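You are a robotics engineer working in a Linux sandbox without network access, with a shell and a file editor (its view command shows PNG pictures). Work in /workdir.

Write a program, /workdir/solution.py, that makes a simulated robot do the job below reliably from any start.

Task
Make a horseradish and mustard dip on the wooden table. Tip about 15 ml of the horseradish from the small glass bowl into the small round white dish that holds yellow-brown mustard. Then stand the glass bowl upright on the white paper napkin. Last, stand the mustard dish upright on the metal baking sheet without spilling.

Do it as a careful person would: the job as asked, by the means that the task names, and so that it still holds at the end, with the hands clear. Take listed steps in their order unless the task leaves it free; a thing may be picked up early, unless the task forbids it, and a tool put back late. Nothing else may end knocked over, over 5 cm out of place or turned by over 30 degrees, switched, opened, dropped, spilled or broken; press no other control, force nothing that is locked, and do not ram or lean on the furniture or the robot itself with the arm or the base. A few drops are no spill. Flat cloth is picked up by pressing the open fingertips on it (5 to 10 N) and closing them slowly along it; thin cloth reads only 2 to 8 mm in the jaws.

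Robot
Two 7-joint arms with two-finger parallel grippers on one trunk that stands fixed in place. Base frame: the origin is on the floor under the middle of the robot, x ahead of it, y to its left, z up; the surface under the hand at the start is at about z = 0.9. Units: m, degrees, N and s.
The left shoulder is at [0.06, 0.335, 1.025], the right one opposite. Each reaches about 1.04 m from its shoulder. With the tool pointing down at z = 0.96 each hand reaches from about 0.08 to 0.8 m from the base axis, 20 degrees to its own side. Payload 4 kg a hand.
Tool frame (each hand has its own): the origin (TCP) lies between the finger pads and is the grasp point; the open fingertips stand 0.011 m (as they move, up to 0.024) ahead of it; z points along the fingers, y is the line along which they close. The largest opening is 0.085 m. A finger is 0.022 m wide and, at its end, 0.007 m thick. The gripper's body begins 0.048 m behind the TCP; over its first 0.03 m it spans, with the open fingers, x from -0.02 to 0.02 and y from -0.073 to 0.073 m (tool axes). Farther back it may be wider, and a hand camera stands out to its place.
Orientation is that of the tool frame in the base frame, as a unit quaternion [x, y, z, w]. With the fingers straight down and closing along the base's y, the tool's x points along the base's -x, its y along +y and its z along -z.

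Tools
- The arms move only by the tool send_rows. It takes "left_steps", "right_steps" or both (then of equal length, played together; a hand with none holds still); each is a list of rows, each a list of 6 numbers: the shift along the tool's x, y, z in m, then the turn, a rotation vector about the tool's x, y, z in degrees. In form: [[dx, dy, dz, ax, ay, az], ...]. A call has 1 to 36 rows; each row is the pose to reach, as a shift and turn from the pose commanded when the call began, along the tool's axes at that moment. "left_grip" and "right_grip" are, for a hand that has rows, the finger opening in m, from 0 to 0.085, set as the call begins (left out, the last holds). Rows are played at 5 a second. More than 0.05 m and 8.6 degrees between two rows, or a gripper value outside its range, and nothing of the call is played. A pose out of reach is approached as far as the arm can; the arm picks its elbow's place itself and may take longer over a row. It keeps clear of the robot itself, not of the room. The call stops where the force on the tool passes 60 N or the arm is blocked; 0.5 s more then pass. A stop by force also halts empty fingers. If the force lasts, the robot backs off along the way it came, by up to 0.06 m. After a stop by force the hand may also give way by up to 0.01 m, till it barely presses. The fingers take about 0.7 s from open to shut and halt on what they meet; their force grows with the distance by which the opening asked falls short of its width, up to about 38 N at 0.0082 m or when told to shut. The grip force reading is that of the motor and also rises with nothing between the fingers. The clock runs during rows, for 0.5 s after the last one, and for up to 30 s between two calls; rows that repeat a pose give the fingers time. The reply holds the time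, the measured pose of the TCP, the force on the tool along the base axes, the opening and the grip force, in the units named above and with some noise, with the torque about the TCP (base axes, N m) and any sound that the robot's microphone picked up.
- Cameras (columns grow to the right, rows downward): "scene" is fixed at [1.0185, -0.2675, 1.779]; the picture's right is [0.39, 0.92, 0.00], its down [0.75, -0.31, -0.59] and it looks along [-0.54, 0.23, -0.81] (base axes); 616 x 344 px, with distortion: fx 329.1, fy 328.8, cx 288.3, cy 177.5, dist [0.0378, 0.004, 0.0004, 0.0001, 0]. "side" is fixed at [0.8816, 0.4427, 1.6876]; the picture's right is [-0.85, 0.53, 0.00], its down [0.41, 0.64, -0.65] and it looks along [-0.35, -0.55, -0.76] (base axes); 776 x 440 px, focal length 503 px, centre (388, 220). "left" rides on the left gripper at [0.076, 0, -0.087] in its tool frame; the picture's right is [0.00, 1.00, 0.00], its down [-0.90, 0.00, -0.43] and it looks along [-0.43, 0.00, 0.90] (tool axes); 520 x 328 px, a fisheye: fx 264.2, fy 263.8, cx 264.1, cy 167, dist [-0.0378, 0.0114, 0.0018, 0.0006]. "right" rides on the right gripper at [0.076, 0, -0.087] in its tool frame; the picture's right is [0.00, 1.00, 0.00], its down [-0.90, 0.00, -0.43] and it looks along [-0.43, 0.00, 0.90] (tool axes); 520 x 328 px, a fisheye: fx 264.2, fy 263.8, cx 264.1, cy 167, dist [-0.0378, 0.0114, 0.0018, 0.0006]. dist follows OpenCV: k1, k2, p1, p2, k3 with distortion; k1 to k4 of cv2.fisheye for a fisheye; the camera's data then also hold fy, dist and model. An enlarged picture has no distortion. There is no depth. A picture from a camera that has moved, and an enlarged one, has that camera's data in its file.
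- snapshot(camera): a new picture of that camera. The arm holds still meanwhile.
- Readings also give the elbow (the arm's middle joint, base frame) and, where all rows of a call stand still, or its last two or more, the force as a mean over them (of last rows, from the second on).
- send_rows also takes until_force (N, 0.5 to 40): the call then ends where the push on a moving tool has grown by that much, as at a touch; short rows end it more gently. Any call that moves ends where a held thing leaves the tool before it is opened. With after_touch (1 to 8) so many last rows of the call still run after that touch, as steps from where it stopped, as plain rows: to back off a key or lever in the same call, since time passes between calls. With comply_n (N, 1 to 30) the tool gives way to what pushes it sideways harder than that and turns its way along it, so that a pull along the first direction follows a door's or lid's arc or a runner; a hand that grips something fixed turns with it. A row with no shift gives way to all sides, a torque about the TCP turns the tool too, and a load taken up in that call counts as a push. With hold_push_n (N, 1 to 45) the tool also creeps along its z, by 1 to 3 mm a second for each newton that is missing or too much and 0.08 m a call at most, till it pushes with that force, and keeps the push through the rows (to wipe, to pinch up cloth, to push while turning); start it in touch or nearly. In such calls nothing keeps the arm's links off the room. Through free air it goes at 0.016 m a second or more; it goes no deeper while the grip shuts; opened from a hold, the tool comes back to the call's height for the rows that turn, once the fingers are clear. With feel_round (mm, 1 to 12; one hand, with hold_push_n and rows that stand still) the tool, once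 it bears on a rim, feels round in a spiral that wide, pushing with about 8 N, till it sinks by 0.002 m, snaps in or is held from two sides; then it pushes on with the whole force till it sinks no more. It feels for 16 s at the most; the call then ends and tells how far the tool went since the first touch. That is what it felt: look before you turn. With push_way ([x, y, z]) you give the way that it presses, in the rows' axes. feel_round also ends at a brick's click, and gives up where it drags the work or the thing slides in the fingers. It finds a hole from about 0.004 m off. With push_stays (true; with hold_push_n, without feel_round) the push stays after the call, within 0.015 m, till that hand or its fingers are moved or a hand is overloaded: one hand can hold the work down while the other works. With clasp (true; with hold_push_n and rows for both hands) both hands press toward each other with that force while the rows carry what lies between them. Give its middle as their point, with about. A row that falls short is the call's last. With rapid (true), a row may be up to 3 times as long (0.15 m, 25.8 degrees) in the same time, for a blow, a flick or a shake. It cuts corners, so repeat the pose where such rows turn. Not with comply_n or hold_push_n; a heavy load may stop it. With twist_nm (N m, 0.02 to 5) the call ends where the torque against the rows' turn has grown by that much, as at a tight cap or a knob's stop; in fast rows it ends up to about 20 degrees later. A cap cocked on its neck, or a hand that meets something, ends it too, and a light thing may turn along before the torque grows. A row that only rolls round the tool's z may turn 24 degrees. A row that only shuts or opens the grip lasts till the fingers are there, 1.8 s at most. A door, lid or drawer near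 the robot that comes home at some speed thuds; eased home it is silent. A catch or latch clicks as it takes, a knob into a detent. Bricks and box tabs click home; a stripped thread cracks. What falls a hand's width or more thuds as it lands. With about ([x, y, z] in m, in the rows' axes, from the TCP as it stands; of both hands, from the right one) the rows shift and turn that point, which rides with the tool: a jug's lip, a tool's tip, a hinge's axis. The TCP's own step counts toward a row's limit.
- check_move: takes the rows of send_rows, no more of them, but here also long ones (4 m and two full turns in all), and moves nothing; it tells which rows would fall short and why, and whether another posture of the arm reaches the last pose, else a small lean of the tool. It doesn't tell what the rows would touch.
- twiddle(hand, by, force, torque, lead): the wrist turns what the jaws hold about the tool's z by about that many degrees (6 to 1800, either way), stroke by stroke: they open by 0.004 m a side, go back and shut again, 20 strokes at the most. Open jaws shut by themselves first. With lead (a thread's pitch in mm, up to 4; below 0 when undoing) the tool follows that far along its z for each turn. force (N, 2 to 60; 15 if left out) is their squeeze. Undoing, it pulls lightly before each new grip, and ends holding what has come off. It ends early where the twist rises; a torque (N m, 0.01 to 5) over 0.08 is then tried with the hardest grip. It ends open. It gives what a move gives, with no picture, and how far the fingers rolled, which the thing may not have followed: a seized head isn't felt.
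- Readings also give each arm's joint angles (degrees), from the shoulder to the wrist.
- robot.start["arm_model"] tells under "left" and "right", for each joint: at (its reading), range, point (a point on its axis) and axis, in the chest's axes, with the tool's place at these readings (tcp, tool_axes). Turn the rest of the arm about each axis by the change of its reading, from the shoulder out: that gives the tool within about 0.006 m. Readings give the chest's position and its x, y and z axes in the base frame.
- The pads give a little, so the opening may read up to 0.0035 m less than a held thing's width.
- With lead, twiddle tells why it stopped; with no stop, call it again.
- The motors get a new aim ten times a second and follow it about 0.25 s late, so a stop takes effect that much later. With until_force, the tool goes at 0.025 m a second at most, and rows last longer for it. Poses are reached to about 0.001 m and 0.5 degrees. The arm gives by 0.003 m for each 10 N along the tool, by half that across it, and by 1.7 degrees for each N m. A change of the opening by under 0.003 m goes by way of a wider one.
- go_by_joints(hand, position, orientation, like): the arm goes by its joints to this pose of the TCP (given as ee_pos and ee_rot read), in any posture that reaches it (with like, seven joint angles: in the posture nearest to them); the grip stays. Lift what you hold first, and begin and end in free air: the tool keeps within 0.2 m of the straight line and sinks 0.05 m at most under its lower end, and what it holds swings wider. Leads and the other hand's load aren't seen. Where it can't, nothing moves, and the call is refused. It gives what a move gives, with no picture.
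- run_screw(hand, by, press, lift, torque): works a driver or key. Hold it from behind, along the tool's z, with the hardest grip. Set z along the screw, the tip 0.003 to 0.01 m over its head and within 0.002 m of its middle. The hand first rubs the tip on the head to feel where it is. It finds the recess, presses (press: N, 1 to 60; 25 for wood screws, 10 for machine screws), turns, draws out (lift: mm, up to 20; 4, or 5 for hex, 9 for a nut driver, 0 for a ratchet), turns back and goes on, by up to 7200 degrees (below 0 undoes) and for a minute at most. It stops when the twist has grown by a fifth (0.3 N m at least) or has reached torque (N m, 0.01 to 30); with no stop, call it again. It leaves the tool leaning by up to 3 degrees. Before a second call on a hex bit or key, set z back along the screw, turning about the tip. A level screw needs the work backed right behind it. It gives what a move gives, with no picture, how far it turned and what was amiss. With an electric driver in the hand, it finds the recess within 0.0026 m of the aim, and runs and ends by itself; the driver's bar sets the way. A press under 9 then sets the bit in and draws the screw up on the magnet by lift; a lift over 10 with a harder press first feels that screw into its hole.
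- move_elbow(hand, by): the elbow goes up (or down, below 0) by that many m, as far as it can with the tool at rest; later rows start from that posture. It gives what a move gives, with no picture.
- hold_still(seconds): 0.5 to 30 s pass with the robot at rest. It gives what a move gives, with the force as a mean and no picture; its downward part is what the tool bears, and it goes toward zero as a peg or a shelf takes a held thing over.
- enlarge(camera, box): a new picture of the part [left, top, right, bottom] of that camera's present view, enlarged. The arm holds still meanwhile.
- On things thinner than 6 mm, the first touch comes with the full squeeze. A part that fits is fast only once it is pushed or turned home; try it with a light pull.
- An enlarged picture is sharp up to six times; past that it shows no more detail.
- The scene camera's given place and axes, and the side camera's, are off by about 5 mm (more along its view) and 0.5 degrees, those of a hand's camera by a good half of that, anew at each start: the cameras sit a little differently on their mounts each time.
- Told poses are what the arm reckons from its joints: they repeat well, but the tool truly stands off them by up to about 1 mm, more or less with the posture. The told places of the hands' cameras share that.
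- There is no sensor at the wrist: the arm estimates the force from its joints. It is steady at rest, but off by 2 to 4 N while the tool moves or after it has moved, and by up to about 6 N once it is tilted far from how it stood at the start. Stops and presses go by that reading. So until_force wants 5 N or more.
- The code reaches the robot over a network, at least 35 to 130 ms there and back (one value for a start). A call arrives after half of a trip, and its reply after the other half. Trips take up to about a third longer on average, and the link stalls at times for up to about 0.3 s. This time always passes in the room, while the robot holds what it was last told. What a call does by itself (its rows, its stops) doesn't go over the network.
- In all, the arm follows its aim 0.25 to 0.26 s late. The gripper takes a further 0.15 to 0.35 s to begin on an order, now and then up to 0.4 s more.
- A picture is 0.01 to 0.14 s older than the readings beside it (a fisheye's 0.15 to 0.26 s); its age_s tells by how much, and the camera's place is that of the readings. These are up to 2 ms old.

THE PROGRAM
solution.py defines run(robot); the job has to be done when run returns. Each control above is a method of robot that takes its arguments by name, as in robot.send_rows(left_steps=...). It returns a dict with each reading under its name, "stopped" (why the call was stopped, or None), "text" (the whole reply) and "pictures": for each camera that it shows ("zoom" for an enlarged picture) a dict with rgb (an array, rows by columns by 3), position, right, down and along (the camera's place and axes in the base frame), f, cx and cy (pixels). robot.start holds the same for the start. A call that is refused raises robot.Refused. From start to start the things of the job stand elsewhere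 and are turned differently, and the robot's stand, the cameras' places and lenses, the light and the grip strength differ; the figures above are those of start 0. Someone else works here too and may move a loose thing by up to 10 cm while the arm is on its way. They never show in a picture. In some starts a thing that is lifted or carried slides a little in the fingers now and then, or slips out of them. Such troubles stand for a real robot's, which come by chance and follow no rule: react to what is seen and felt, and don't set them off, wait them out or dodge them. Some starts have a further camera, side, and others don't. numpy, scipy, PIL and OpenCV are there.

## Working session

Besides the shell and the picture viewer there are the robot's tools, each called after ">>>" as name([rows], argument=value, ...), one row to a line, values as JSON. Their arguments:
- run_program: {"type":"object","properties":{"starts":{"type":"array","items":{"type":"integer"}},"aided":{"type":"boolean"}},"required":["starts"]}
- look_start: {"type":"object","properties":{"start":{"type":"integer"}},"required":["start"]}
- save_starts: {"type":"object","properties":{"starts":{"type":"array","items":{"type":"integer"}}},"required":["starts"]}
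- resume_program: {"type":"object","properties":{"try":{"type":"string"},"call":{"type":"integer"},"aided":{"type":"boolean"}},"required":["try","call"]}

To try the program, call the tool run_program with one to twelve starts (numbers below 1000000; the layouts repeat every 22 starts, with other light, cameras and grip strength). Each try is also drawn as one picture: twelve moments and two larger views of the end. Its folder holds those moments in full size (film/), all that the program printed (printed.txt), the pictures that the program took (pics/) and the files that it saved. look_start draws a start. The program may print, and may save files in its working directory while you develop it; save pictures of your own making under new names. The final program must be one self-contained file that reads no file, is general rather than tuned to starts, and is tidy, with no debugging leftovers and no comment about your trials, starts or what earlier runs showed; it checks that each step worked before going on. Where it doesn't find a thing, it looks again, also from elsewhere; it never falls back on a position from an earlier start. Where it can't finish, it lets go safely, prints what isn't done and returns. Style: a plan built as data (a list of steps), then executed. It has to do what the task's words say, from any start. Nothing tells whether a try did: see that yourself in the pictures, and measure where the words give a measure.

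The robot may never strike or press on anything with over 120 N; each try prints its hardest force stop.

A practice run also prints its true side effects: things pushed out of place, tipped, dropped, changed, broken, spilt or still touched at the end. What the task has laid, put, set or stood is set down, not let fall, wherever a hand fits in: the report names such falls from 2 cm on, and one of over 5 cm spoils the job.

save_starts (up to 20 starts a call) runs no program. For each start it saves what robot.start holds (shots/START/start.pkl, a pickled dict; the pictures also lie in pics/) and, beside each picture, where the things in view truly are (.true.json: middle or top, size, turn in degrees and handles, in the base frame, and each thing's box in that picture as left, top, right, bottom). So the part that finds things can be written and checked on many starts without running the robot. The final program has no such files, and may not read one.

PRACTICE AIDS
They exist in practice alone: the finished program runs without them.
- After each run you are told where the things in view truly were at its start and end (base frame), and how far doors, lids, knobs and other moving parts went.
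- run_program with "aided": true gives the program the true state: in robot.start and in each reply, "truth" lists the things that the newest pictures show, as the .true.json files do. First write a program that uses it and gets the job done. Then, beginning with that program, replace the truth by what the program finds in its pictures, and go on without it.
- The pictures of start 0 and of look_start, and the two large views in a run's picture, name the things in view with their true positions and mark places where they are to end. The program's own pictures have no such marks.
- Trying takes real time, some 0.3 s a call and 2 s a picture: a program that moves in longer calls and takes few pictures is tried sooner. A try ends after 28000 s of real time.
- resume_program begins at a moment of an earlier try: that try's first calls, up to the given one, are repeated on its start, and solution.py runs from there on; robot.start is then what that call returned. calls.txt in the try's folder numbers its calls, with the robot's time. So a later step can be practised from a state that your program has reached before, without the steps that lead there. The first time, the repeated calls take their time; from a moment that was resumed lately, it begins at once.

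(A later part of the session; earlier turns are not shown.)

```bash
cd /workdir; ls; ls dev dev/src; cat dev/mk.sh; wc -l dev/src/*; cat dev/src/a_head.py
```

```text
__pycache__
dev
pics
runs
shots
solution.py
start0
view
dev:
cm.py
col.py
common.py
dp.py
dv.py
g1.py
g2.py
gl.py
gt.py
kin.py
lay.py
lg.py
lib0.py
lib1.py
lib2.py
libx.py
lv.py
mk.sh
mkc.py
mkres.py
on.py
pv.py
rv.py
rv2.py
s1.py
sheet.py
src
t1.py
t2.py
t3.py
t4.py
th.py
th2.py
th3.py
th4.py
th5.py
tj.py
tp.py
tp2.py
tv.py
tv2.py

dev/src:
a_head.py
b_vision.py
c_plan.py
d_job.py
x_dev.py
x_drip.py
x_gbj.py
x_lift.py
x_slow.py
x_table.py
#!/bin/bash
cd /workdir/dev/src; cat a_head.py b_vision.py c_plan.py d_job.py $@ > /workdir/solution.py; python -m py_compile /workdir/solution.py && echo built
   85 dev/src/a_head.py
  261 dev/src/b_vision.py
  280 dev/src/c_plan.py
  423 dev/src/d_job.py
   88 dev/src/x_dev.py
   16 dev/src/x_drip.py
   24 dev/src/x_gbj.py
   27 dev/src/x_lift.py
   22 dev/src/x_slow.py
   19 dev/src/x_table.py
 1245 total
"""Tip 15 ml of horseradish into the mustard dish, stand the glass bowl on the napkin and the dish on the sheet."""
import itertools
from collections import namedtuple
from functools import cached_property

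import cv2
import numpy as np
from scipy import ndimage, sparse
from scipy.optimize import minimize
from scipy.sparse.csgraph import dijkstra
from scipy.spatial.transform import Rotation, Slerp

DOSE = 15.0
TABLE = 0.900
HANDS = ("left", "right")

# Outer radius of the rim, height, radius of the foot, outward slope of the wall in degrees, depth of the pinch.
Vessel = namedtuple("Vessel", "radius height foot slope depth")
VESSELS = {"bowl": Vessel(0.045, 0.046, 0.026, 10.0, 0.019), "dish": Vessel(0.042, 0.031, 0.036, 2.0, 0.016)}
# Length, width, and height of the surface on which a vessel stands.
Flat = namedtuple("Flat", "length width floor")
FLATS = {"napkin": Flat(0.15, 0.12, 0.001), "sheet": Flat(0.39, 0.27, 0.004)}


class Failed(Exception):
    """An attempt at a step went wrong."""


# ---------------------------------------------------------------- poses: 4 x 4 matrices, or stacks of them

def shift(x=0.0, y=0.0, z=0.0):
    offset = np.stack(np.broadcast_arrays(x, y, z), -1)
    pose = np.tile(np.eye(4), offset.shape[:-1] + (1, 1))
    pose[..., :3, 3] = offset
    return pose


def turn(axis, degrees):
    i, j = {"x": (1, 2), "y": (2, 0), "z": (0, 1)}[axis]
    c, s = np.cos(np.radians(degrees)), np.sin(np.radians(degrees))
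    pose = np.tile(np.eye(4), np.shape(degrees) + (1, 1))
    pose[..., i, i], pose[..., i, j], pose[..., j, i], pose[..., j, j] = c, -s, s, c
    return pose


def apply(pose, points):
    return np.asarray(points) @ np.swapaxes(pose[..., :3, :3], -1, -2) + pose[..., None, :3, 3]


def heading(pose):
    """The turn of a pose about the vertical, read from its y axis."""
    return np.degrees(np.arctan2(-pose[0, 1], pose[1, 1]))


def glide(start, end, count, spin=0.0):
    """Evenly spaced poses from start (left out) to end, going round the vertical by `spin` degrees."""
    t = np.arange(1, count + 1) / count
    rest = Rotation.from_matrix((start.T @ turn("z", -spin) @ end)[:3, :3]).as_rotvec()
    poses = turn("z", spin * t)
    poses[:, :3, :3] = poses[:, :3, :3] @ start[:3, :3] @ Rotation.from_rotvec(np.outer(t, rest)).as_matrix()
    poses[:, :3, 3] = start[:3, 3] + np.outer(t, end[:3, 3] - start[:3, 3])
    return poses


def circle(radius, z=0.0, count=90):
    angle = np.linspace(0, 2 * np.pi, count, endpoint=False)
    return np.c_[radius * np.cos(angle), radius * np.sin(angle), np.full(count, z)]


def ramp(value, zero, one):
    return np.clip((value - zero) / (one - zero), 0.0, 1.0)


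def resample(poses, step, angle):
    """Poses along a path, after its first, at most `step` m and `angle` degrees apart; gentle at both ends."""
    rotations = Rotation.from_matrix(poses[:, :3, :3])
    lengths = np.maximum(np.linalg.norm(np.diff(poses[:, :3, 3], axis=0), axis=1) / step,
                         np.degrees((rotations[:-1].inv() * rotations[1:]).magnitude()) / angle)
    along = np.r_[0, np.cumsum(lengths + 1e-6)]
    paces = np.r_[0.5, np.ones(int(along[-1])), 0.5]
    at = np.minimum(np.cumsum(paces) / paces.sum() * along[-1], along[-1])
    result = shift(*(np.interp(at, along, poses[:, k, 3]) for k in range(3)))
    result[:, :3, :3] = Slerp(along, rotations)(at).as_matrix()
    return result
```

```bash
cd /workdir; cat dev/src/b_vision.py
```

```text
# ---------------------------------------------------------------- seeing

CELL = 0.004
SEEN = 0.55
RIM_SEEN = 0.25
GRID = np.stack(np.meshgrid(np.arange(0.10, 1.05, CELL), np.arange(-0.70, 0.70, CELL), indexing="ij"), -1)
REACHABLE = (GRID[..., 0] > 0.2) & (GRID[..., 0] < 0.9) & (np.abs(GRID[..., 1]) < 0.58)

Sighting = namedtuple("Sighting", "xy yaw score")


def project(camera, points):
    """Pixel positions of points in the base frame; far outside the picture for points behind the camera."""
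    offset = np.asarray(points, float) - camera["position"]
    x, y, z = (offset @ camera[axis] for axis in ("right", "down", "along"))
    behind = z < 0.01
    z = np.maximum(z, 0.01)
    k = camera.get("dist")
    if camera.get("model") == "fisheye":
        radius = np.hypot(x, y) + 1e-9
        t = np.arctan2(radius, z)
        scale = t * np.polyval([k[3], k[2], k[1], k[0], 1.0], t * t) / radius
        a, b = x * scale, y * scale
        behind |= t > 1.05
    else:
        a, b = x / z, y / z
        r2 = a * a + b * b
        behind |= r2 > 2.5
        if k is not None:
            scale = np.polyval([k[4], k[1], k[0], 1.0], r2)
            a, b = (a * scale + 2 * k[2] * a * b + k[3] * (r2 + 2 * a * a),
                    b * scale + 2 * k[3] * a * b + k[2] * (r2 + 2 * b * b))
    pixels = np.stack([camera["cx"] + camera["f"] * a, camera["cy"] + camera.get("fy", camera["f"]) * b], -1)
    return np.where(behind[..., None], -1e3, pixels).astype(np.float32)


class View:
    """A picture, its colours measured against the wood of the table, and the parts that the robot hides."""

    def __init__(self, camera, hidden_by=()):
        self.camera = camera
        self.log = np.log(cv2.GaussianBlur(camera["rgb"].astype(np.float32), (0, 0), 0.6) + 4)
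        red, green, blue = cv2.split(self.log)
        warmth = red - blue
        wood = (warmth > 0.8) & (green > 3.9)
        wood = wood if wood.sum() > 500 else warmth >= np.percentile(warmth, 90)
        self.pale = np.median(warmth[wood]) - warmth
        self.tint = red - green - np.median((red - green)[wood]) + 0.285 * self.pale
        self.light = green - np.median(green[wood])
        self.shown = (self.light > -1.0).astype(np.float32)
        for *centre, radius in hidden_by:
            distance = np.linalg.norm(centre - camera["position"])
            if distance > 1.5 * radius:
                pixel = project(camera, centre).round().astype(int)
                cv2.circle(self.shown, tuple(map(int, pixel)), int(camera["f"] * radius / distance), 0, -1)

    @cached_property
    def edges(self):
        """Edge direction as cosine and sine of the doubled angle, shortened where the edge is faint."""
        dx, dy = (cv2.Sobel(self.log, -1, *order, scale=1 / 8) for order in ((1, 0), (0, 1)))
        xx, yy, xy = (cv2.GaussianBlur(product.mean(-1), (0, 0), 0.8) for product in (dx * dx, dy * dy, dx * dy))
        return np.dstack([xx - yy, 2 * xy]) / (xx + yy + 0.04 ** 2)[..., None]

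    def sample(self, image, points):
        return cv2.remap(image, project(self.camera, points), None, cv2.INTER_LINEAR, borderValue=0)

    def from_above(self, image, height):
        """What is shown of an image, laid out on the grid at a height over the table."""
        return self.sample(image * self.shown, np.dstack([GRID, np.full(GRID.shape[:2], TABLE + height)]))

    def mean(self, image, height, kernels):
        """For each kernel: the mean of the image round each cell, and the share of the kernel that is shown."""
        layers = np.dstack([self.from_above(image, height), self.from_above(np.float32(1), height)])
        for kernel in kernels:
            total, shown = cv2.split(cv2.filter2D(layers, -1, kernel / kernel.sum(), borderType=cv2.BORDER_CONSTANT))
            yield total / np.maximum(shown, 0.02), shown

    def surround(self, image, height, kernel):
        """The image round each cell: the second highest of eight sectors of the kernel."""
        x, y = np.indices(kernel.shape) - kernel.shape[0] // 2
        sector = np.floor(np.arctan2(y, x) / (np.pi / 4) + 0.5) % 8
        means = self.mean(image, height, [kernel * (sector == k) for k in range(8)])
        return np.sort([np.where(shown > 0.3, mean, 0.0) for mean, shown in means], axis=0)[-2]


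def kernel_axes(reach):
    count = int(reach / CELL) + 1
    return np.mgrid[-count:count + 1, -count:count + 1] * CELL


def band(distance, inner, outer):
    return (ramp(distance - outer, CELL / 2, -CELL / 2) * ramp(distance - inner, -CELL / 2, CELL / 2)).astype(np.float32)


def ring(inner, outer):
    return band(np.hypot(*kernel_axes(outer)), inner, outer)


def frame(flat, yaw, inner, outer):
    """The band from `inner` to `outer` outside the edge of a turned rectangle."""
    x, y = kernel_axes(np.hypot(flat.length, flat.width) / 2 + 2 * max(outer, 0))
    c, s = np.cos(np.radians(yaw)), np.sin(np.radians(yaw))
    return band(np.maximum(np.abs(c * x + s * y) - flat.length / 2, np.abs(c * y - s * x) - flat.width / 2), inner, outer)


def bowl_scores(view):
    """A cream lump that is paler and brighter than all round it."""
    cream = ramp(view.pale, 0.3, 0.45) * ramp(view.pale, 1.0, 0.85) * ramp(view.light, -0.2, 0.0)
    (share, shown), = view.mean(cream, 0.018, [ring(-1, 0.024)])
    (lump, _), = view.mean(view.pale + view.light, 0.018, [ring(-1, 0.024)])
    contrast = lump - view.surround(view.pale + view.light, 0.018, ring(0.036, 0.05))
    yield 0.0, ramp(share, 0.6, 0.95) * ramp(shown, 0.4, 0.8) * (ramp(contrast, 0.1, 0.5) + 0.1 * contrast.clip(0))


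def dish_scores(view):
    """A white rim with something yellow inside and little white outside."""
    white = ramp(view.pale, 0.55, 0.8)
    (rim, shown), = view.mean(white, 0.031, [ring(0.033, 0.040)])
    (filling, _), = view.mean(ramp(view.pale, 0.75, 0.5), 0.016, [ring(-1, 0.016)])
    (outside, _), = view.mean(white, 0.022, [ring(0.052, 0.066)])
    yield 0.0, ramp(rim, 0.5, 1.0) * ramp(shown, 0.4, 0.8) * ramp(filling, 0.1, 0.6) * ramp(outside, 0.7, 0.25)


def flat_scores(view, flat, image, height, yaws):
    """A rectangle of a known size that is filled by the image, with none of it outside."""
    for yaw in yaws:
        kernels = frame(flat, yaw, -1, -0.004), frame(flat, yaw, -0.02, -0.004), frame(flat, yaw, 0.004, 0.02)
        (inside, shown), (border, _), (outside, around) = view.mean(image, height, kernels)
        yield yaw, (ramp(inside, 0.7, 0.95) * ramp(border - outside, 0.3, 1.0)
                    * ramp(shown, 0.2, 0.5) * (0.8 + 0.2 * shown) * ramp(around, 0.2, 0.5))


def napkin_scores(view):
    white = ramp(view.pale, 0.65, 0.85) * ramp(view.light, -0.25, 0.0)
    return flat_scores(view, FLATS["napkin"], white, 0.0, range(0, 180, 10))


def sheet_scores(view):
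    return flat_scores(view, FLATS["sheet"], ramp(view.pale, 0.5, 0.7), 0.016, range(-90, 90, 5))


SCORERS = {"bowl": bowl_scores, "dish": dish_scores, "napkin": napkin_scores, "sheet": sheet_scores}


def spot(views, name, allowed=REACHABLE):
    """The place of a thing on which the pictures agree best, as the clearest of them shows it."""
    maps = []
    for view in views:
        yaws, scores = zip(*SCORERS[name](view))
        maps.append((np.max(scores, axis=0) * allowed, np.array(yaws)[np.argmax(scores, axis=0)], view))
    slack = np.ones((9, 9), np.uint8)
    votes = sum(cv2.dilate(scores ** 2, slack) for scores, *_ in maps)
    agreed = cv2.dilate((votes == votes.max()).astype(np.uint8), slack)
    scores, yaws, _ = max(maps, key=lambda found: (found[0] * agreed).max() - 0.3 * found[2].camera["position"][2])
    cell = np.unravel_index((scores * agreed).argmax(), scores.shape)
    return Sighting(GRID[cell], float(yaws[cell]), float(scores[cell]))


def rim_match(view, vessel, poses):
    """How well the picture's edges follow the vessel's rim, and end at it, for each of the poses."""
    def along(radius):
        pixels = project(view.camera, apply(poses, circle(radius)))
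        x, y = np.moveaxis(np.roll(pixels, 1, axis=1) - np.roll(pixels, -1, axis=1), -1, 0)
        cos, sin = cv2.split(cv2.remap(view.edges, pixels, None, cv2.INTER_LINEAR, borderValue=0))
        return ((cos * (y * y - x * x) - sin * 2 * x * y) / (x * x + y * y + 1e-6)).mean(1)
    return along(vessel.radius - 0.001) - 0.5 * along(vessel.radius + 0.003)


def best_fit(score, axes):
    """The parameters with the highest score: searched over the given values, then refined."""
    trials = np.stack(np.meshgrid(*axes), -1).reshape(-1, len(axes))
    first = trials[score(trials).argmax()]
    simplex = np.r_[[first], first + np.diag([axis[1] - axis[0] for axis in axes]) / 2]
    result = minimize(lambda trial: -score(trial[None])[0], first, method="Nelder-Mead",
                      options={"initial_simplex": simplex, "maxfev": 80})
    return result.x, -result.fun


def best_path(scores, jumps):
    """One column for each row of the scores, with the highest sum less the cost of the jumps between columns."""
    total, origins = scores[0], []
    for row in scores[1:]:
        origins.append((total - jumps).argmax(1))
        total = row + (total - jumps).max(1)
    path = [total.argmax()]
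    for origin in reversed(origins):
        path.append(origin[path[-1]])
    return path[::-1]


def fit_standing(view, vessel, xy, reach, floor=0.0):
    """The place near xy where the picture shows the vessel's rim level and at its full height."""
    steps = np.arange(-reach, reach + 1e-6, 0.0015)
    offset, match = best_fit(lambda trials: rim_match(view, vessel, standing(vessel, xy + trials, 0, floor)), (steps, steps))
    return Sighting(xy + offset, 0.0, match)


def fit_held(view, vessel, tool, grasp, margin):
    """The tool's pose in the frame of the held vessel; as before, unless a slide fits better by the margin."""
    def score(slides):
        poses = tool @ shift(*slides.T) @ np.linalg.inv(grasp)
        return rim_match(view, vessel, poses) - np.linalg.norm(slides * [8, 12, 8], axis=1)

    slide, match = best_fit(score, (np.r_[-12:13:2] / 1000, np.r_[-3:4:3] / 1000, np.r_[-8:21:2] / 1000))
    return grasp @ shift(*-slide) if match > max(score(np.zeros((1, 3)))[0] + margin, RIM_SEEN) else grasp


class Gauge:
    """Tells how much paste has left the tipped bowl, by what the hand's camera shows from one picture to the next.

    Two estimates are blended: how far the paste's outline has drawn back toward the lip, and how far the bowl has
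    been tilted on since paste first showed over the dish.
    """

    FULL_AREA, AREA_PER_ML = 1325.0, 31.0
    FIRST_DOLLOP, ML_PER_DEGREE = 8.6, 3.8
    ANGLES = np.radians(np.arange(-92, 41, 4))
    RADII = np.arange(4, 44, 0.5)
    RAYS = np.dstack([np.outer(np.cos(ANGLES), RADII) - 24, np.outer(np.sin(ANGLES), RADII) + 8, np.zeros((34, 80))]) / 1000
    MOUTH = np.array([circle(radius) for radius in 0.036 * np.sqrt(np.linspace(0.02, 1, 30))])

    def __init__(self):
        self.outline = np.full((len(self.ANGLES), 1), 38.0)
        self.mouth = None
        self.by_outline = self.by_tilt = 0.0

    def trace(self, view, points):
        """Follows the paste's far edge: along each ray, the radius in mm where its smooth, even colour ends."""
        red, _, blue = cv2.split(view.sample(view.camera["rgb"], points))
        glare = cv2.GaussianBlur(cv2.dilate(np.float32((blue > 200) | (red > 250)), np.ones((3, 7))), (0, 0), 1)
        colours = [cv2.GaussianBlur(view.sample(image, points), (0, 0), 0.8) for image in (view.pale, view.tint, view.light)]
        inner = (self.RADII > 0.35 * self.outline) & (self.RADII < np.maximum(self.outline - 8, 12))
        inner &= glare <= max(np.percentile(glare[inner], 10), 0.1)
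        inner &= colours[0] <= np.percentile(colours[0][inner], 80)
        pale, tint, light = (colour - np.median(colour[inner]) for colour in colours)
        unlike = np.hypot(np.maximum(pale - 0.3 * light.clip(0), -pale / 2) / 0.13, np.maximum(tint, -tint / 1.5) / 0.03)
        paste = ramp(unlike, 1.4, 0.6) * ramp(light, -1.2, -0.8) * (1 - glare) + 0.7 * glare
        slope = sum((np.gradient(colour, axis=1) / usual) ** 2 for colour, usual in zip(colours, (0.04, 0.015, 0.06)))
        edge = slope / (1 + slope) * (1 - glare)
        growth = self.RADII - self.outline
        scores = np.cumsum(paste - 0.5 - 0.5 * edge, 1) / 2 + 2 * edge - 0.6 * (growth - 1).clip(0) + 0.15 * (growth + 3).clip(None, 0)
        self.outline = self.RADII[best_path(scores, 156 * (1 - self.RADII / self.RADII[:, None]) ** 2), None]

    def stirred(self, view, dish):
        """Whether something new shows in the mouth of the dish."""
        before, self.mouth = self.mouth, cv2.blur(view.sample(view.pale, apply(dish, self.MOUTH)), (3, 3))
        change = self.mouth - (self.mouth if before is None else before)
        return ramp(np.abs(change - np.median(change)), 0.15, 0.35).mean() > 0.06

    def read(self, view, bowl, side, dish, step):
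        """The millilitres poured after a further step of tilt; `side` is the sign of y where the bowl is held."""
        self.trace(view, apply(bowl, self.RAYS * [1, side, 1]))
        area = (self.outline ** 2).sum() / 2 * (self.ANGLES[1] - self.ANGLES[0])
        before, self.by_outline = self.by_outline, (self.FULL_AREA - area) / self.AREA_PER_ML
        moving = self.by_outline > before + 0.5
        if self.by_tilt > 0:
            self.by_tilt = min(self.by_tilt + self.ML_PER_DEGREE * step, np.inf if moving else self.by_outline)
        if (self.stirred(view, dish) and moving and step <= 1) or self.by_outline > self.FIRST_DOLLOP + 4:
            self.by_tilt = max(self.by_tilt, self.FIRST_DOLLOP)
        return self.by_tilt + np.clip(self.by_outline - self.by_tilt, -12, 5) / 3 if self.by_tilt > 0 else 0.0
```

```bash
cd /workdir; cat dev/src/c_plan.py
```

```text
# ---------------------------------------------------------------- the way over the table

TALL = 0.12


def distance_to(xy):
    return np.linalg.norm(GRID - xy, axis=-1)


def outside_of(flat, sighting):
    """How far each cell lies outside the rectangle of a flat thing; below zero inside."""
    local = (GRID - sighting.xy) @ turn("z", sighting.yaw)[:2, :2]
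    return np.maximum(np.abs(local[..., 0]) - flat.length / 2, np.abs(local[..., 1]) - flat.width / 2)


def on_grid(layer, points):
    cells = (points[..., :2] - GRID[0, 0]) / CELL
    return ndimage.map_coordinates(layer, np.moveaxis(cells, -1, 0), order=1, mode="nearest")


class Ground:
    """How high things stand in each cell, what that costs a hand that comes low, and ways round it."""

    STRIDE = 3

    def __init__(self, heights):
        widened = cv2.dilate(heights.astype(np.float32), (ring(-1, 0.03) > 0.5).astype(np.uint8))
        self.heights = cv2.GaussianBlur(widened, (0, 0), 0.015 / CELL)
        toll = (0.02 + cv2.GaussianBlur(widened, (0, 0), 0.035 / CELL)[::self.STRIDE, ::self.STRIDE]) ** 2
        self.nodes = GRID[::self.STRIDE, ::self.STRIDE].reshape(-1, 2)
        index = np.arange(toll.size).reshape(toll.shape)
        a = np.concatenate([index[:-1].ravel(), index[:, :-1].ravel(), index[:-1, :-1].ravel(), index[:-1, 1:].ravel()])
        b = np.concatenate([index[1:].ravel(), index[:, 1:].ravel(), index[1:, 1:].ravel(), index[1:, :-1].ravel()])
        weights = np.linalg.norm(self.nodes[a] - self.nodes[b], axis=1) * (toll.flat[a] + toll.flat[b])
        self.graph = sparse.csr_matrix((weights, (a, b)), shape=(toll.size, toll.size))
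        self.trees = {}

    def route(self, start, end, count):
        """Evenly spaced points from start (left out) to end that keep to the bare table."""
        source, node = (int(np.linalg.norm(self.nodes - xy, axis=1).argmin()) for xy in (start, end))
        if source not in self.trees:
            self.trees[source] = dijkstra(self.graph, directed=False, indices=source, return_predecessors=True)[1]
        chain = [node]
        while chain[-1] != source:
            chain.append(self.trees[source][chain[-1]])
        points = np.vstack([start, ndimage.gaussian_filter1d(self.nodes[chain[::-1]], 2, axis=0)[2:-2], end])
        along = np.r_[0, np.cumsum(np.linalg.norm(np.diff(points, axis=0), axis=1) + 1e-9)]
        at = np.linspace(0, along[-1], count + 1)[1:]
        return np.c_[np.interp(at, along, points[:, 0]), np.interp(at, along, points[:, 1])]

    def intrusion(self, balls, radii):
        """How deep balls reach into what stands on the table, summed over the balls."""
        return np.maximum(TABLE + on_grid(self.heights, balls) + radii - balls[..., 2], 0).sum(-1)


# ---------------------------------------------------------------- the arms

# Balls (x, y, z, radius) in the tool frame that cover the hand, its camera and the wrist.
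HAND_BALLS = np.array([[0, 0.035, -0.055, 0.025], [0, -0.035, -0.055, 0.025], [0, 0, -0.11, 0.045],
                       [0.076, 0, -0.087, 0.03], [0.06, 0, -0.17, 0.04], [0, 0, -0.2, 0.05], [0, 0, -0.31, 0.06]])
FINGERS_DOWN = turn("y", 180)
HIGH = 0.25


def flipped(angles):
    """The other set of z, y, z angles that gives the same turn."""
    return angles * [1, -1, 1] + [np.pi, 0, np.pi]


class Arm:
    """Kinematics of one arm, for many joint vectors (radians) at once."""

    def __init__(self, start, hand):
        model, chest = start["arm_model"][hand], np.array(start["chest position"])
        self.zero, self.limits = np.radians(model["at"]), np.radians(model["range"])
        self.points = np.array(model["point"]) + chest
        self.axes = np.array(model["axis"]) / np.linalg.norm(model["axis"], axis=1, keepdims=True)
        self.tool = shift(*(model["tcp"] + chest))
        self.tool[:3, :3] = Rotation.from_matrix(np.transpose(model["tool_axes"])).as_matrix()
        (self.upright,), (points,), (axes,) = self.forward(np.zeros((1, 7)))
        self.shoulder, self.signs = points[1], axes.sum(1).round()
        self.upper, self.fore, self.hand = np.diff([*points[[1, 3, 5], 2], self.upright[2, 3]])
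        self.upright[:3, 3] = 0.0

    def forward(self, joints):
        """The tool's pose, and a point on each joint's axis with its direction."""
        pose, points, axes = np.tile(np.eye(4), (len(joints), 1, 1)), [], []
        for point, axis, angle in zip(self.points, self.axes, (joints - self.zero).T):
            points.append(pose[:, :3, :3] @ point + pose[:, :3, 3])
            axes.append(pose[:, :3, :3] @ axis)
            link = np.tile(np.eye(4), (len(joints), 1, 1))
            link[:, :3, :3] = Rotation.from_rotvec(np.outer(angle, axis)).as_matrix()
            link[:, :3, 3] = point - link[:, :3, :3] @ point
            pose = pose @ link
        return pose @ self.tool, np.stack(points, 1), np.stack(axes, 1)

    def follow(self, joints, paths):
        """Joints, joint places and misses along paths of the tool; the arm moves its joints as little as it can."""
        trace = []
        pose, points, axes = self.forward(joints)
        for goal in np.swapaxes(paths, 0, 1):
            for gain in (0.5, 1.0, 1.0):
                twist = goal[:, :3, :3] @ np.swapaxes(pose[:, :3, :3], 1, 2)
                twist = (twist - np.swapaxes(twist, 1, 2))[:, [2, 0, 1], [1, 2, 0]] / 2
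                error = np.c_[goal[:, :3, 3] - pose[:, :3, 3], twist][..., None]
                jacobian = np.concatenate([np.cross(axes, pose[:, None, :3, 3] - points), axes], 2)
                normal = np.swapaxes(jacobian, 1, 2) @ jacobian + 1e-4 * np.eye(6)
                joints = joints + np.clip(gain * (jacobian @ np.linalg.solve(normal, error))[..., 0], -0.4, 0.4)
                pose, points, axes = self.forward(joints)
            trace.append((joints, points, np.linalg.norm((goal - pose)[:, :3, 3], axis=1)))
        return [np.stack(part, 1) for part in zip(*trace)]

    def raised(self, poses):
        """Poses lifted high over the table, and drawn in where the arm would not reach them up there."""
        poses = shift(z=np.maximum(TABLE + HIGH - poses[..., 2, 3], 0)) @ poses
        x, y, z = (apply(poses, [[0, 0, -self.hand]])[..., 0, :] - self.shoulder).T
        pull = np.maximum(1 - np.sqrt(np.maximum((self.upper + self.fore - 0.05) ** 2 - z * z, 0) / (x * x + y * y)), 0)
        return shift(-pull * x, -pull * y) @ poses

    def postures(self, poses):
        """For each pose, joints that reach it: the elbow swung to either side, the wrist bent either way."""
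        x, y, z = (apply(poses, [[0, 0, -self.hand]])[:, 0] - self.shoulder).T
        reach = np.clip(np.sqrt(x * x + y * y + z * z), 0.2, self.upper + self.fore - 0.001)
        bend = np.arccos((reach ** 2 - self.upper ** 2 - self.fore ** 2) / (2 * self.upper * self.fore))
        aim = turn("z", np.degrees(np.arctan2(y, x))) @ turn("y", np.degrees(np.arctan2(np.hypot(x, y), z)))
        found = []
        for swivel in (-22, 22):
            arm = aim @ turn("z", swivel) @ turn("y", -np.degrees(np.arcsin(self.fore * np.sin(bend) / reach)))
            wrist = np.linalg.inv(arm @ turn("y", np.degrees(bend))) @ poses @ self.upright.T
            shoulder, wrist = (Rotation.from_matrix(part[:, :3, :3]).as_euler("ZYZ") for part in (arm, wrist))
            shoulder = np.where(np.abs(shoulder[:, ::2]).sum(1, keepdims=True) > np.pi, flipped(shoulder), shoulder)
            found += [np.c_[shoulder, bend, angles] * self.signs for angles in (wrist, flipped(wrist))]
        joints = self.follow(np.concatenate(found), np.tile(poses, (len(found), 1, 1))[:, None])[0]
        return np.swapaxes((joints.reshape(len(found), -1, 7) + np.pi) % (2 * np.pi) - np.pi, 0, 1)

    def arrivals(self, moves):
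        """The moves, begun from high up, in each posture that the arm can take there."""
        tops = self.raised(np.array([move.path[0] for move in moves]))
        return [move._replace(path=np.r_[[top], move.path], posture=posture)
                for move, top, postures in zip(moves, tops, self.postures(tops)) for posture in postures]

    def balls(self, joints):
        """Balls (x, y, z, radius) that cover the arm and its hand."""
        (pose,), (points,), _ = self.forward(joints[None])
        links = np.concatenate([np.linspace(a, b, 4) for a, b in zip(points[:-1], points[1:])])
        return np.r_[np.c_[links, np.full(len(links), 0.06)], np.c_[apply(pose, HAND_BALLS[:, :3]), HAND_BALLS[:, 3]]]

    def strain(self, joints, moves, ground, others):
        """The cost of each move (about 1 for each tight spot) and the joints at its end."""
        paths, grasps = np.array([move.path for move in moves]), np.array([move.grasp for move in moves])
        trace, points, miss = self.follow(joints, paths)
        margin = np.degrees(np.minimum(trace - self.limits[:, 0], self.limits[:, 1] - trace)).min(-1)
        balls = apply(paths, HAND_BALLS[:, :3])
        body = np.concatenate([points[:, :, 3:], balls[:, :, [0, 1, 3, 4]]], 2)
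        apart = np.min([np.linalg.norm(body - ball[:3], axis=-1).min(-1) - ball[3] for ball in others[::2]], axis=0)
        slack = [(margin - 10) / 15,
                 (np.degrees(np.abs(trace[..., 5])) - 15) / 20,
                 (np.degrees(np.abs(trace[..., 1])) + 4) / 14,
                 (points[:, :, 3, 2] - TABLE - 0.22) / 0.1,
                 (np.linalg.norm(body[..., :2], axis=-1).min(-1) - 0.13) / 0.06,
                 (apart - 0.1) / 0.08,
                 (0.02 - miss) / 0.01]
        travel = np.abs(np.diff(np.concatenate([joints[:, None], trace], 1), axis=1)).sum((1, 2))
        intrusion = ground.intrusion(balls, HAND_BALLS[:, 3])
        intrusion += 2 * ground.intrusion(apply(paths @ np.linalg.inv(grasps)[:, None], [[0, 0, -0.015]]), 0.02)
        detour = [move.way.detour if move.way else 0.0 for move in moves]
        return (sum(np.maximum(1 - part.min(1), 0) ** 2 for part in slack) + 0.02 * travel + detour
                + 15 * intrusion.max(1) + 15 * intrusion.mean(1)), trace[:, -1]


# A move: the hand, where the tool sits in the vessel's frame, the tool's path, and the joints at its beginning.
Move = namedtuple("Move", "hand grasp path posture way", defaults=[None, None])
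Way = namedtuple("Way", "aside yaw swing detour")


def ranked(arm, joints, first, legs, ground, others, beam=36):
    """Moves out of `first`, each with the cost of the cheapest chain that goes on with a move from each leg in turn.

    A leg takes the move before it and gives the moves that can follow, all with equally long paths.
    """
    chains = [(0.03 * np.abs(move.posture - joints).sum(), move.posture, move, move) for move in first]
    for leg in (*legs, None):
        costs, ends = arm.strain(np.array([chain[1] for chain in chains]), [chain[3] for chain in chains], ground, others)
        chains = sorted(((chain[0] + cost, end, *chain[2:]) for chain, cost, end in zip(chains, costs, ends)),
                        key=lambda chain: chain[0])[:beam]
        if leg:
            chains = [(*chain[:3], move) for chain in chains for move in leg(chain[3])]
    return list({id(move): (cost, move) for cost, _, move, _ in reversed(chains)}.values())


# ---------------------------------------------------------------- where the hand goes
# A vessel's frame has its origin in the middle of the rim and z up; the bowl is tipped over its -x side.

CARRY = 0.042
POUR_GAP = 0.014
POUR_BACK = 0.006
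TILT_LOOK = 72.0
TILT_MAX = 114.0


def standing(vessel, xy, yaw, lift=0.0):
    return shift(xy[..., 0], xy[..., 1], TABLE + vessel.height + lift) @ turn("z", yaw)


def pinch(vessel, side, lean, skew=0.0):
    """The tool pinching the wall on one side, leaning along the wall, and moved round the rim away from the lip."""
    deepest = shift(0, side * (vessel.radius - 0.002 - vessel.depth * np.tan(np.radians(vessel.slope))), -vessel.depth)
    return (turn("z", -side * skew) @ deepest @ FINGERS_DOWN @ turn("x", side * vessel.slope) @ turn("y", lean)
            @ shift(0.011 * np.sign(lean), 0, -0.0235))


def backed_off(tool):
    """From where the hand's camera sees the whole vessel that the tool would pinch."""
    return shift(z=0.035) @ tool @ shift(-0.03, 0, -0.06)


def carry(vessel, move, xy, spin, ground, lift=CARRY):
    """Levels the vessel and takes it low over the table to a place, turning it about the vertical."""
    held = move.path[-1] @ np.linalg.inv(move.grasp)
    t = np.arange(0, 13) / 12
    route = np.r_[[held[:2, 3]], ground.route(held[:2, 3], xy, 12)]
    return standing(vessel, route, heading(held) + spin * t, np.r_[[CARRY] * 12, lift]) @ move.grasp


def tipped(xy, yaw, tilt):
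    """The bowl tilted with its lip over the dish and its lowest point just clear of the dish's rim."""
    bowl, angle = VESSELS["bowl"], np.radians(tilt)
    profile = (0, 0), (0.003, 0.012), (0.009, 0.03), (bowl.radius - bowl.foot, bowl.height)
    sag = np.max([below * np.cos(angle) - inward * np.sin(angle) for inward, below in profile], axis=0)
    return (standing(VESSELS["dish"], xy, yaw, POUR_GAP + sag) @ shift(POUR_BACK) @ turn("y", -tilt)
            @ shift(bowl.radius - 0.001))


def tilting(xy, way, tilt):
    """The bowl's poses on its way to the dish; it comes in from aside, and round, before the paste starts to move."""
    rest = ramp(np.asarray(tilt, float), TILT_LOOK, 30.0)
    return tipped(xy + rest[..., None] * way.aside, way.yaw - way.swing * ramp(tilt, TILT_LOOK, 0.0), tilt)


def pour_leg(xy, ground, shoulder):
    inward = (shoulder - xy) / np.linalg.norm(shoulder - xy)

    def leg(move):
        yaw = heading(move.path[-1] @ np.linalg.inv(move.grasp))
        for spin, aside in itertools.product(range(-180, 181, 30), (0.0, 0.08, 0.16, 0.24)):
            start = tilting(xy, Way(aside * inward, yaw + spin, 0, 0), 0.0)
            there = carry(VESSELS["bowl"], move, start[:2, 3], spin, ground)
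            for swing in (-60, 0, 60):
                way = Way(aside * inward, yaw + spin + swing, swing, 2 * aside + abs(swing) / 600)
                tilts = tilting(xy, way, np.r_[0:109:18, 90:-1:-18]) @ move.grasp
                yield move._replace(path=np.r_[there, tilts], way=way)
    return leg


def stand_leg(vessel, xy, ground):
    def leg(move):
        for spin in range(-150, 151, 30):
            there = carry(vessel, move, xy, spin, ground)
            down = shift(z=-CARRY) @ there[-1]
            yield move._replace(path=np.r_[there, [down, backed_off(down)]])
    return leg


def pick_moves(hand, vessel, xy, grasps):
    for grasp, yaw in itertools.product(grasps, range(0, 360, 20)):
        closed = standing(vessel, xy, yaw) @ grasp
        lifted = shift(z=CARRY) @ closed
        yield Move(hand, grasp, np.array([backed_off(closed), lifted, closed, lifted]))


def overhead(xy, yaw):
    """The tool's pose from which its camera takes in a baking sheet's worth of table round xy."""
    return shift(*xy, TABLE + 0.28) @ turn("z", yaw) @ shift(0.06) @ FINGERS_DOWN @ turn("y", 10)


GRASPS = {"bowl": [pinch(VESSELS["bowl"], side, 40, 20) for side in (1, -1)],
          "dish": [pinch(VESSELS["dish"], side, lean) for side in (1, -1) for lean in (0, 30)]}
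PARKED = {hand: shift(0.34, side * 0.53, TABLE + HIGH) @ turn("z", side * 110) @ FINGERS_DOWN @ turn("y", 25)
          for hand, side in zip(HANDS, (1, -1))}
```

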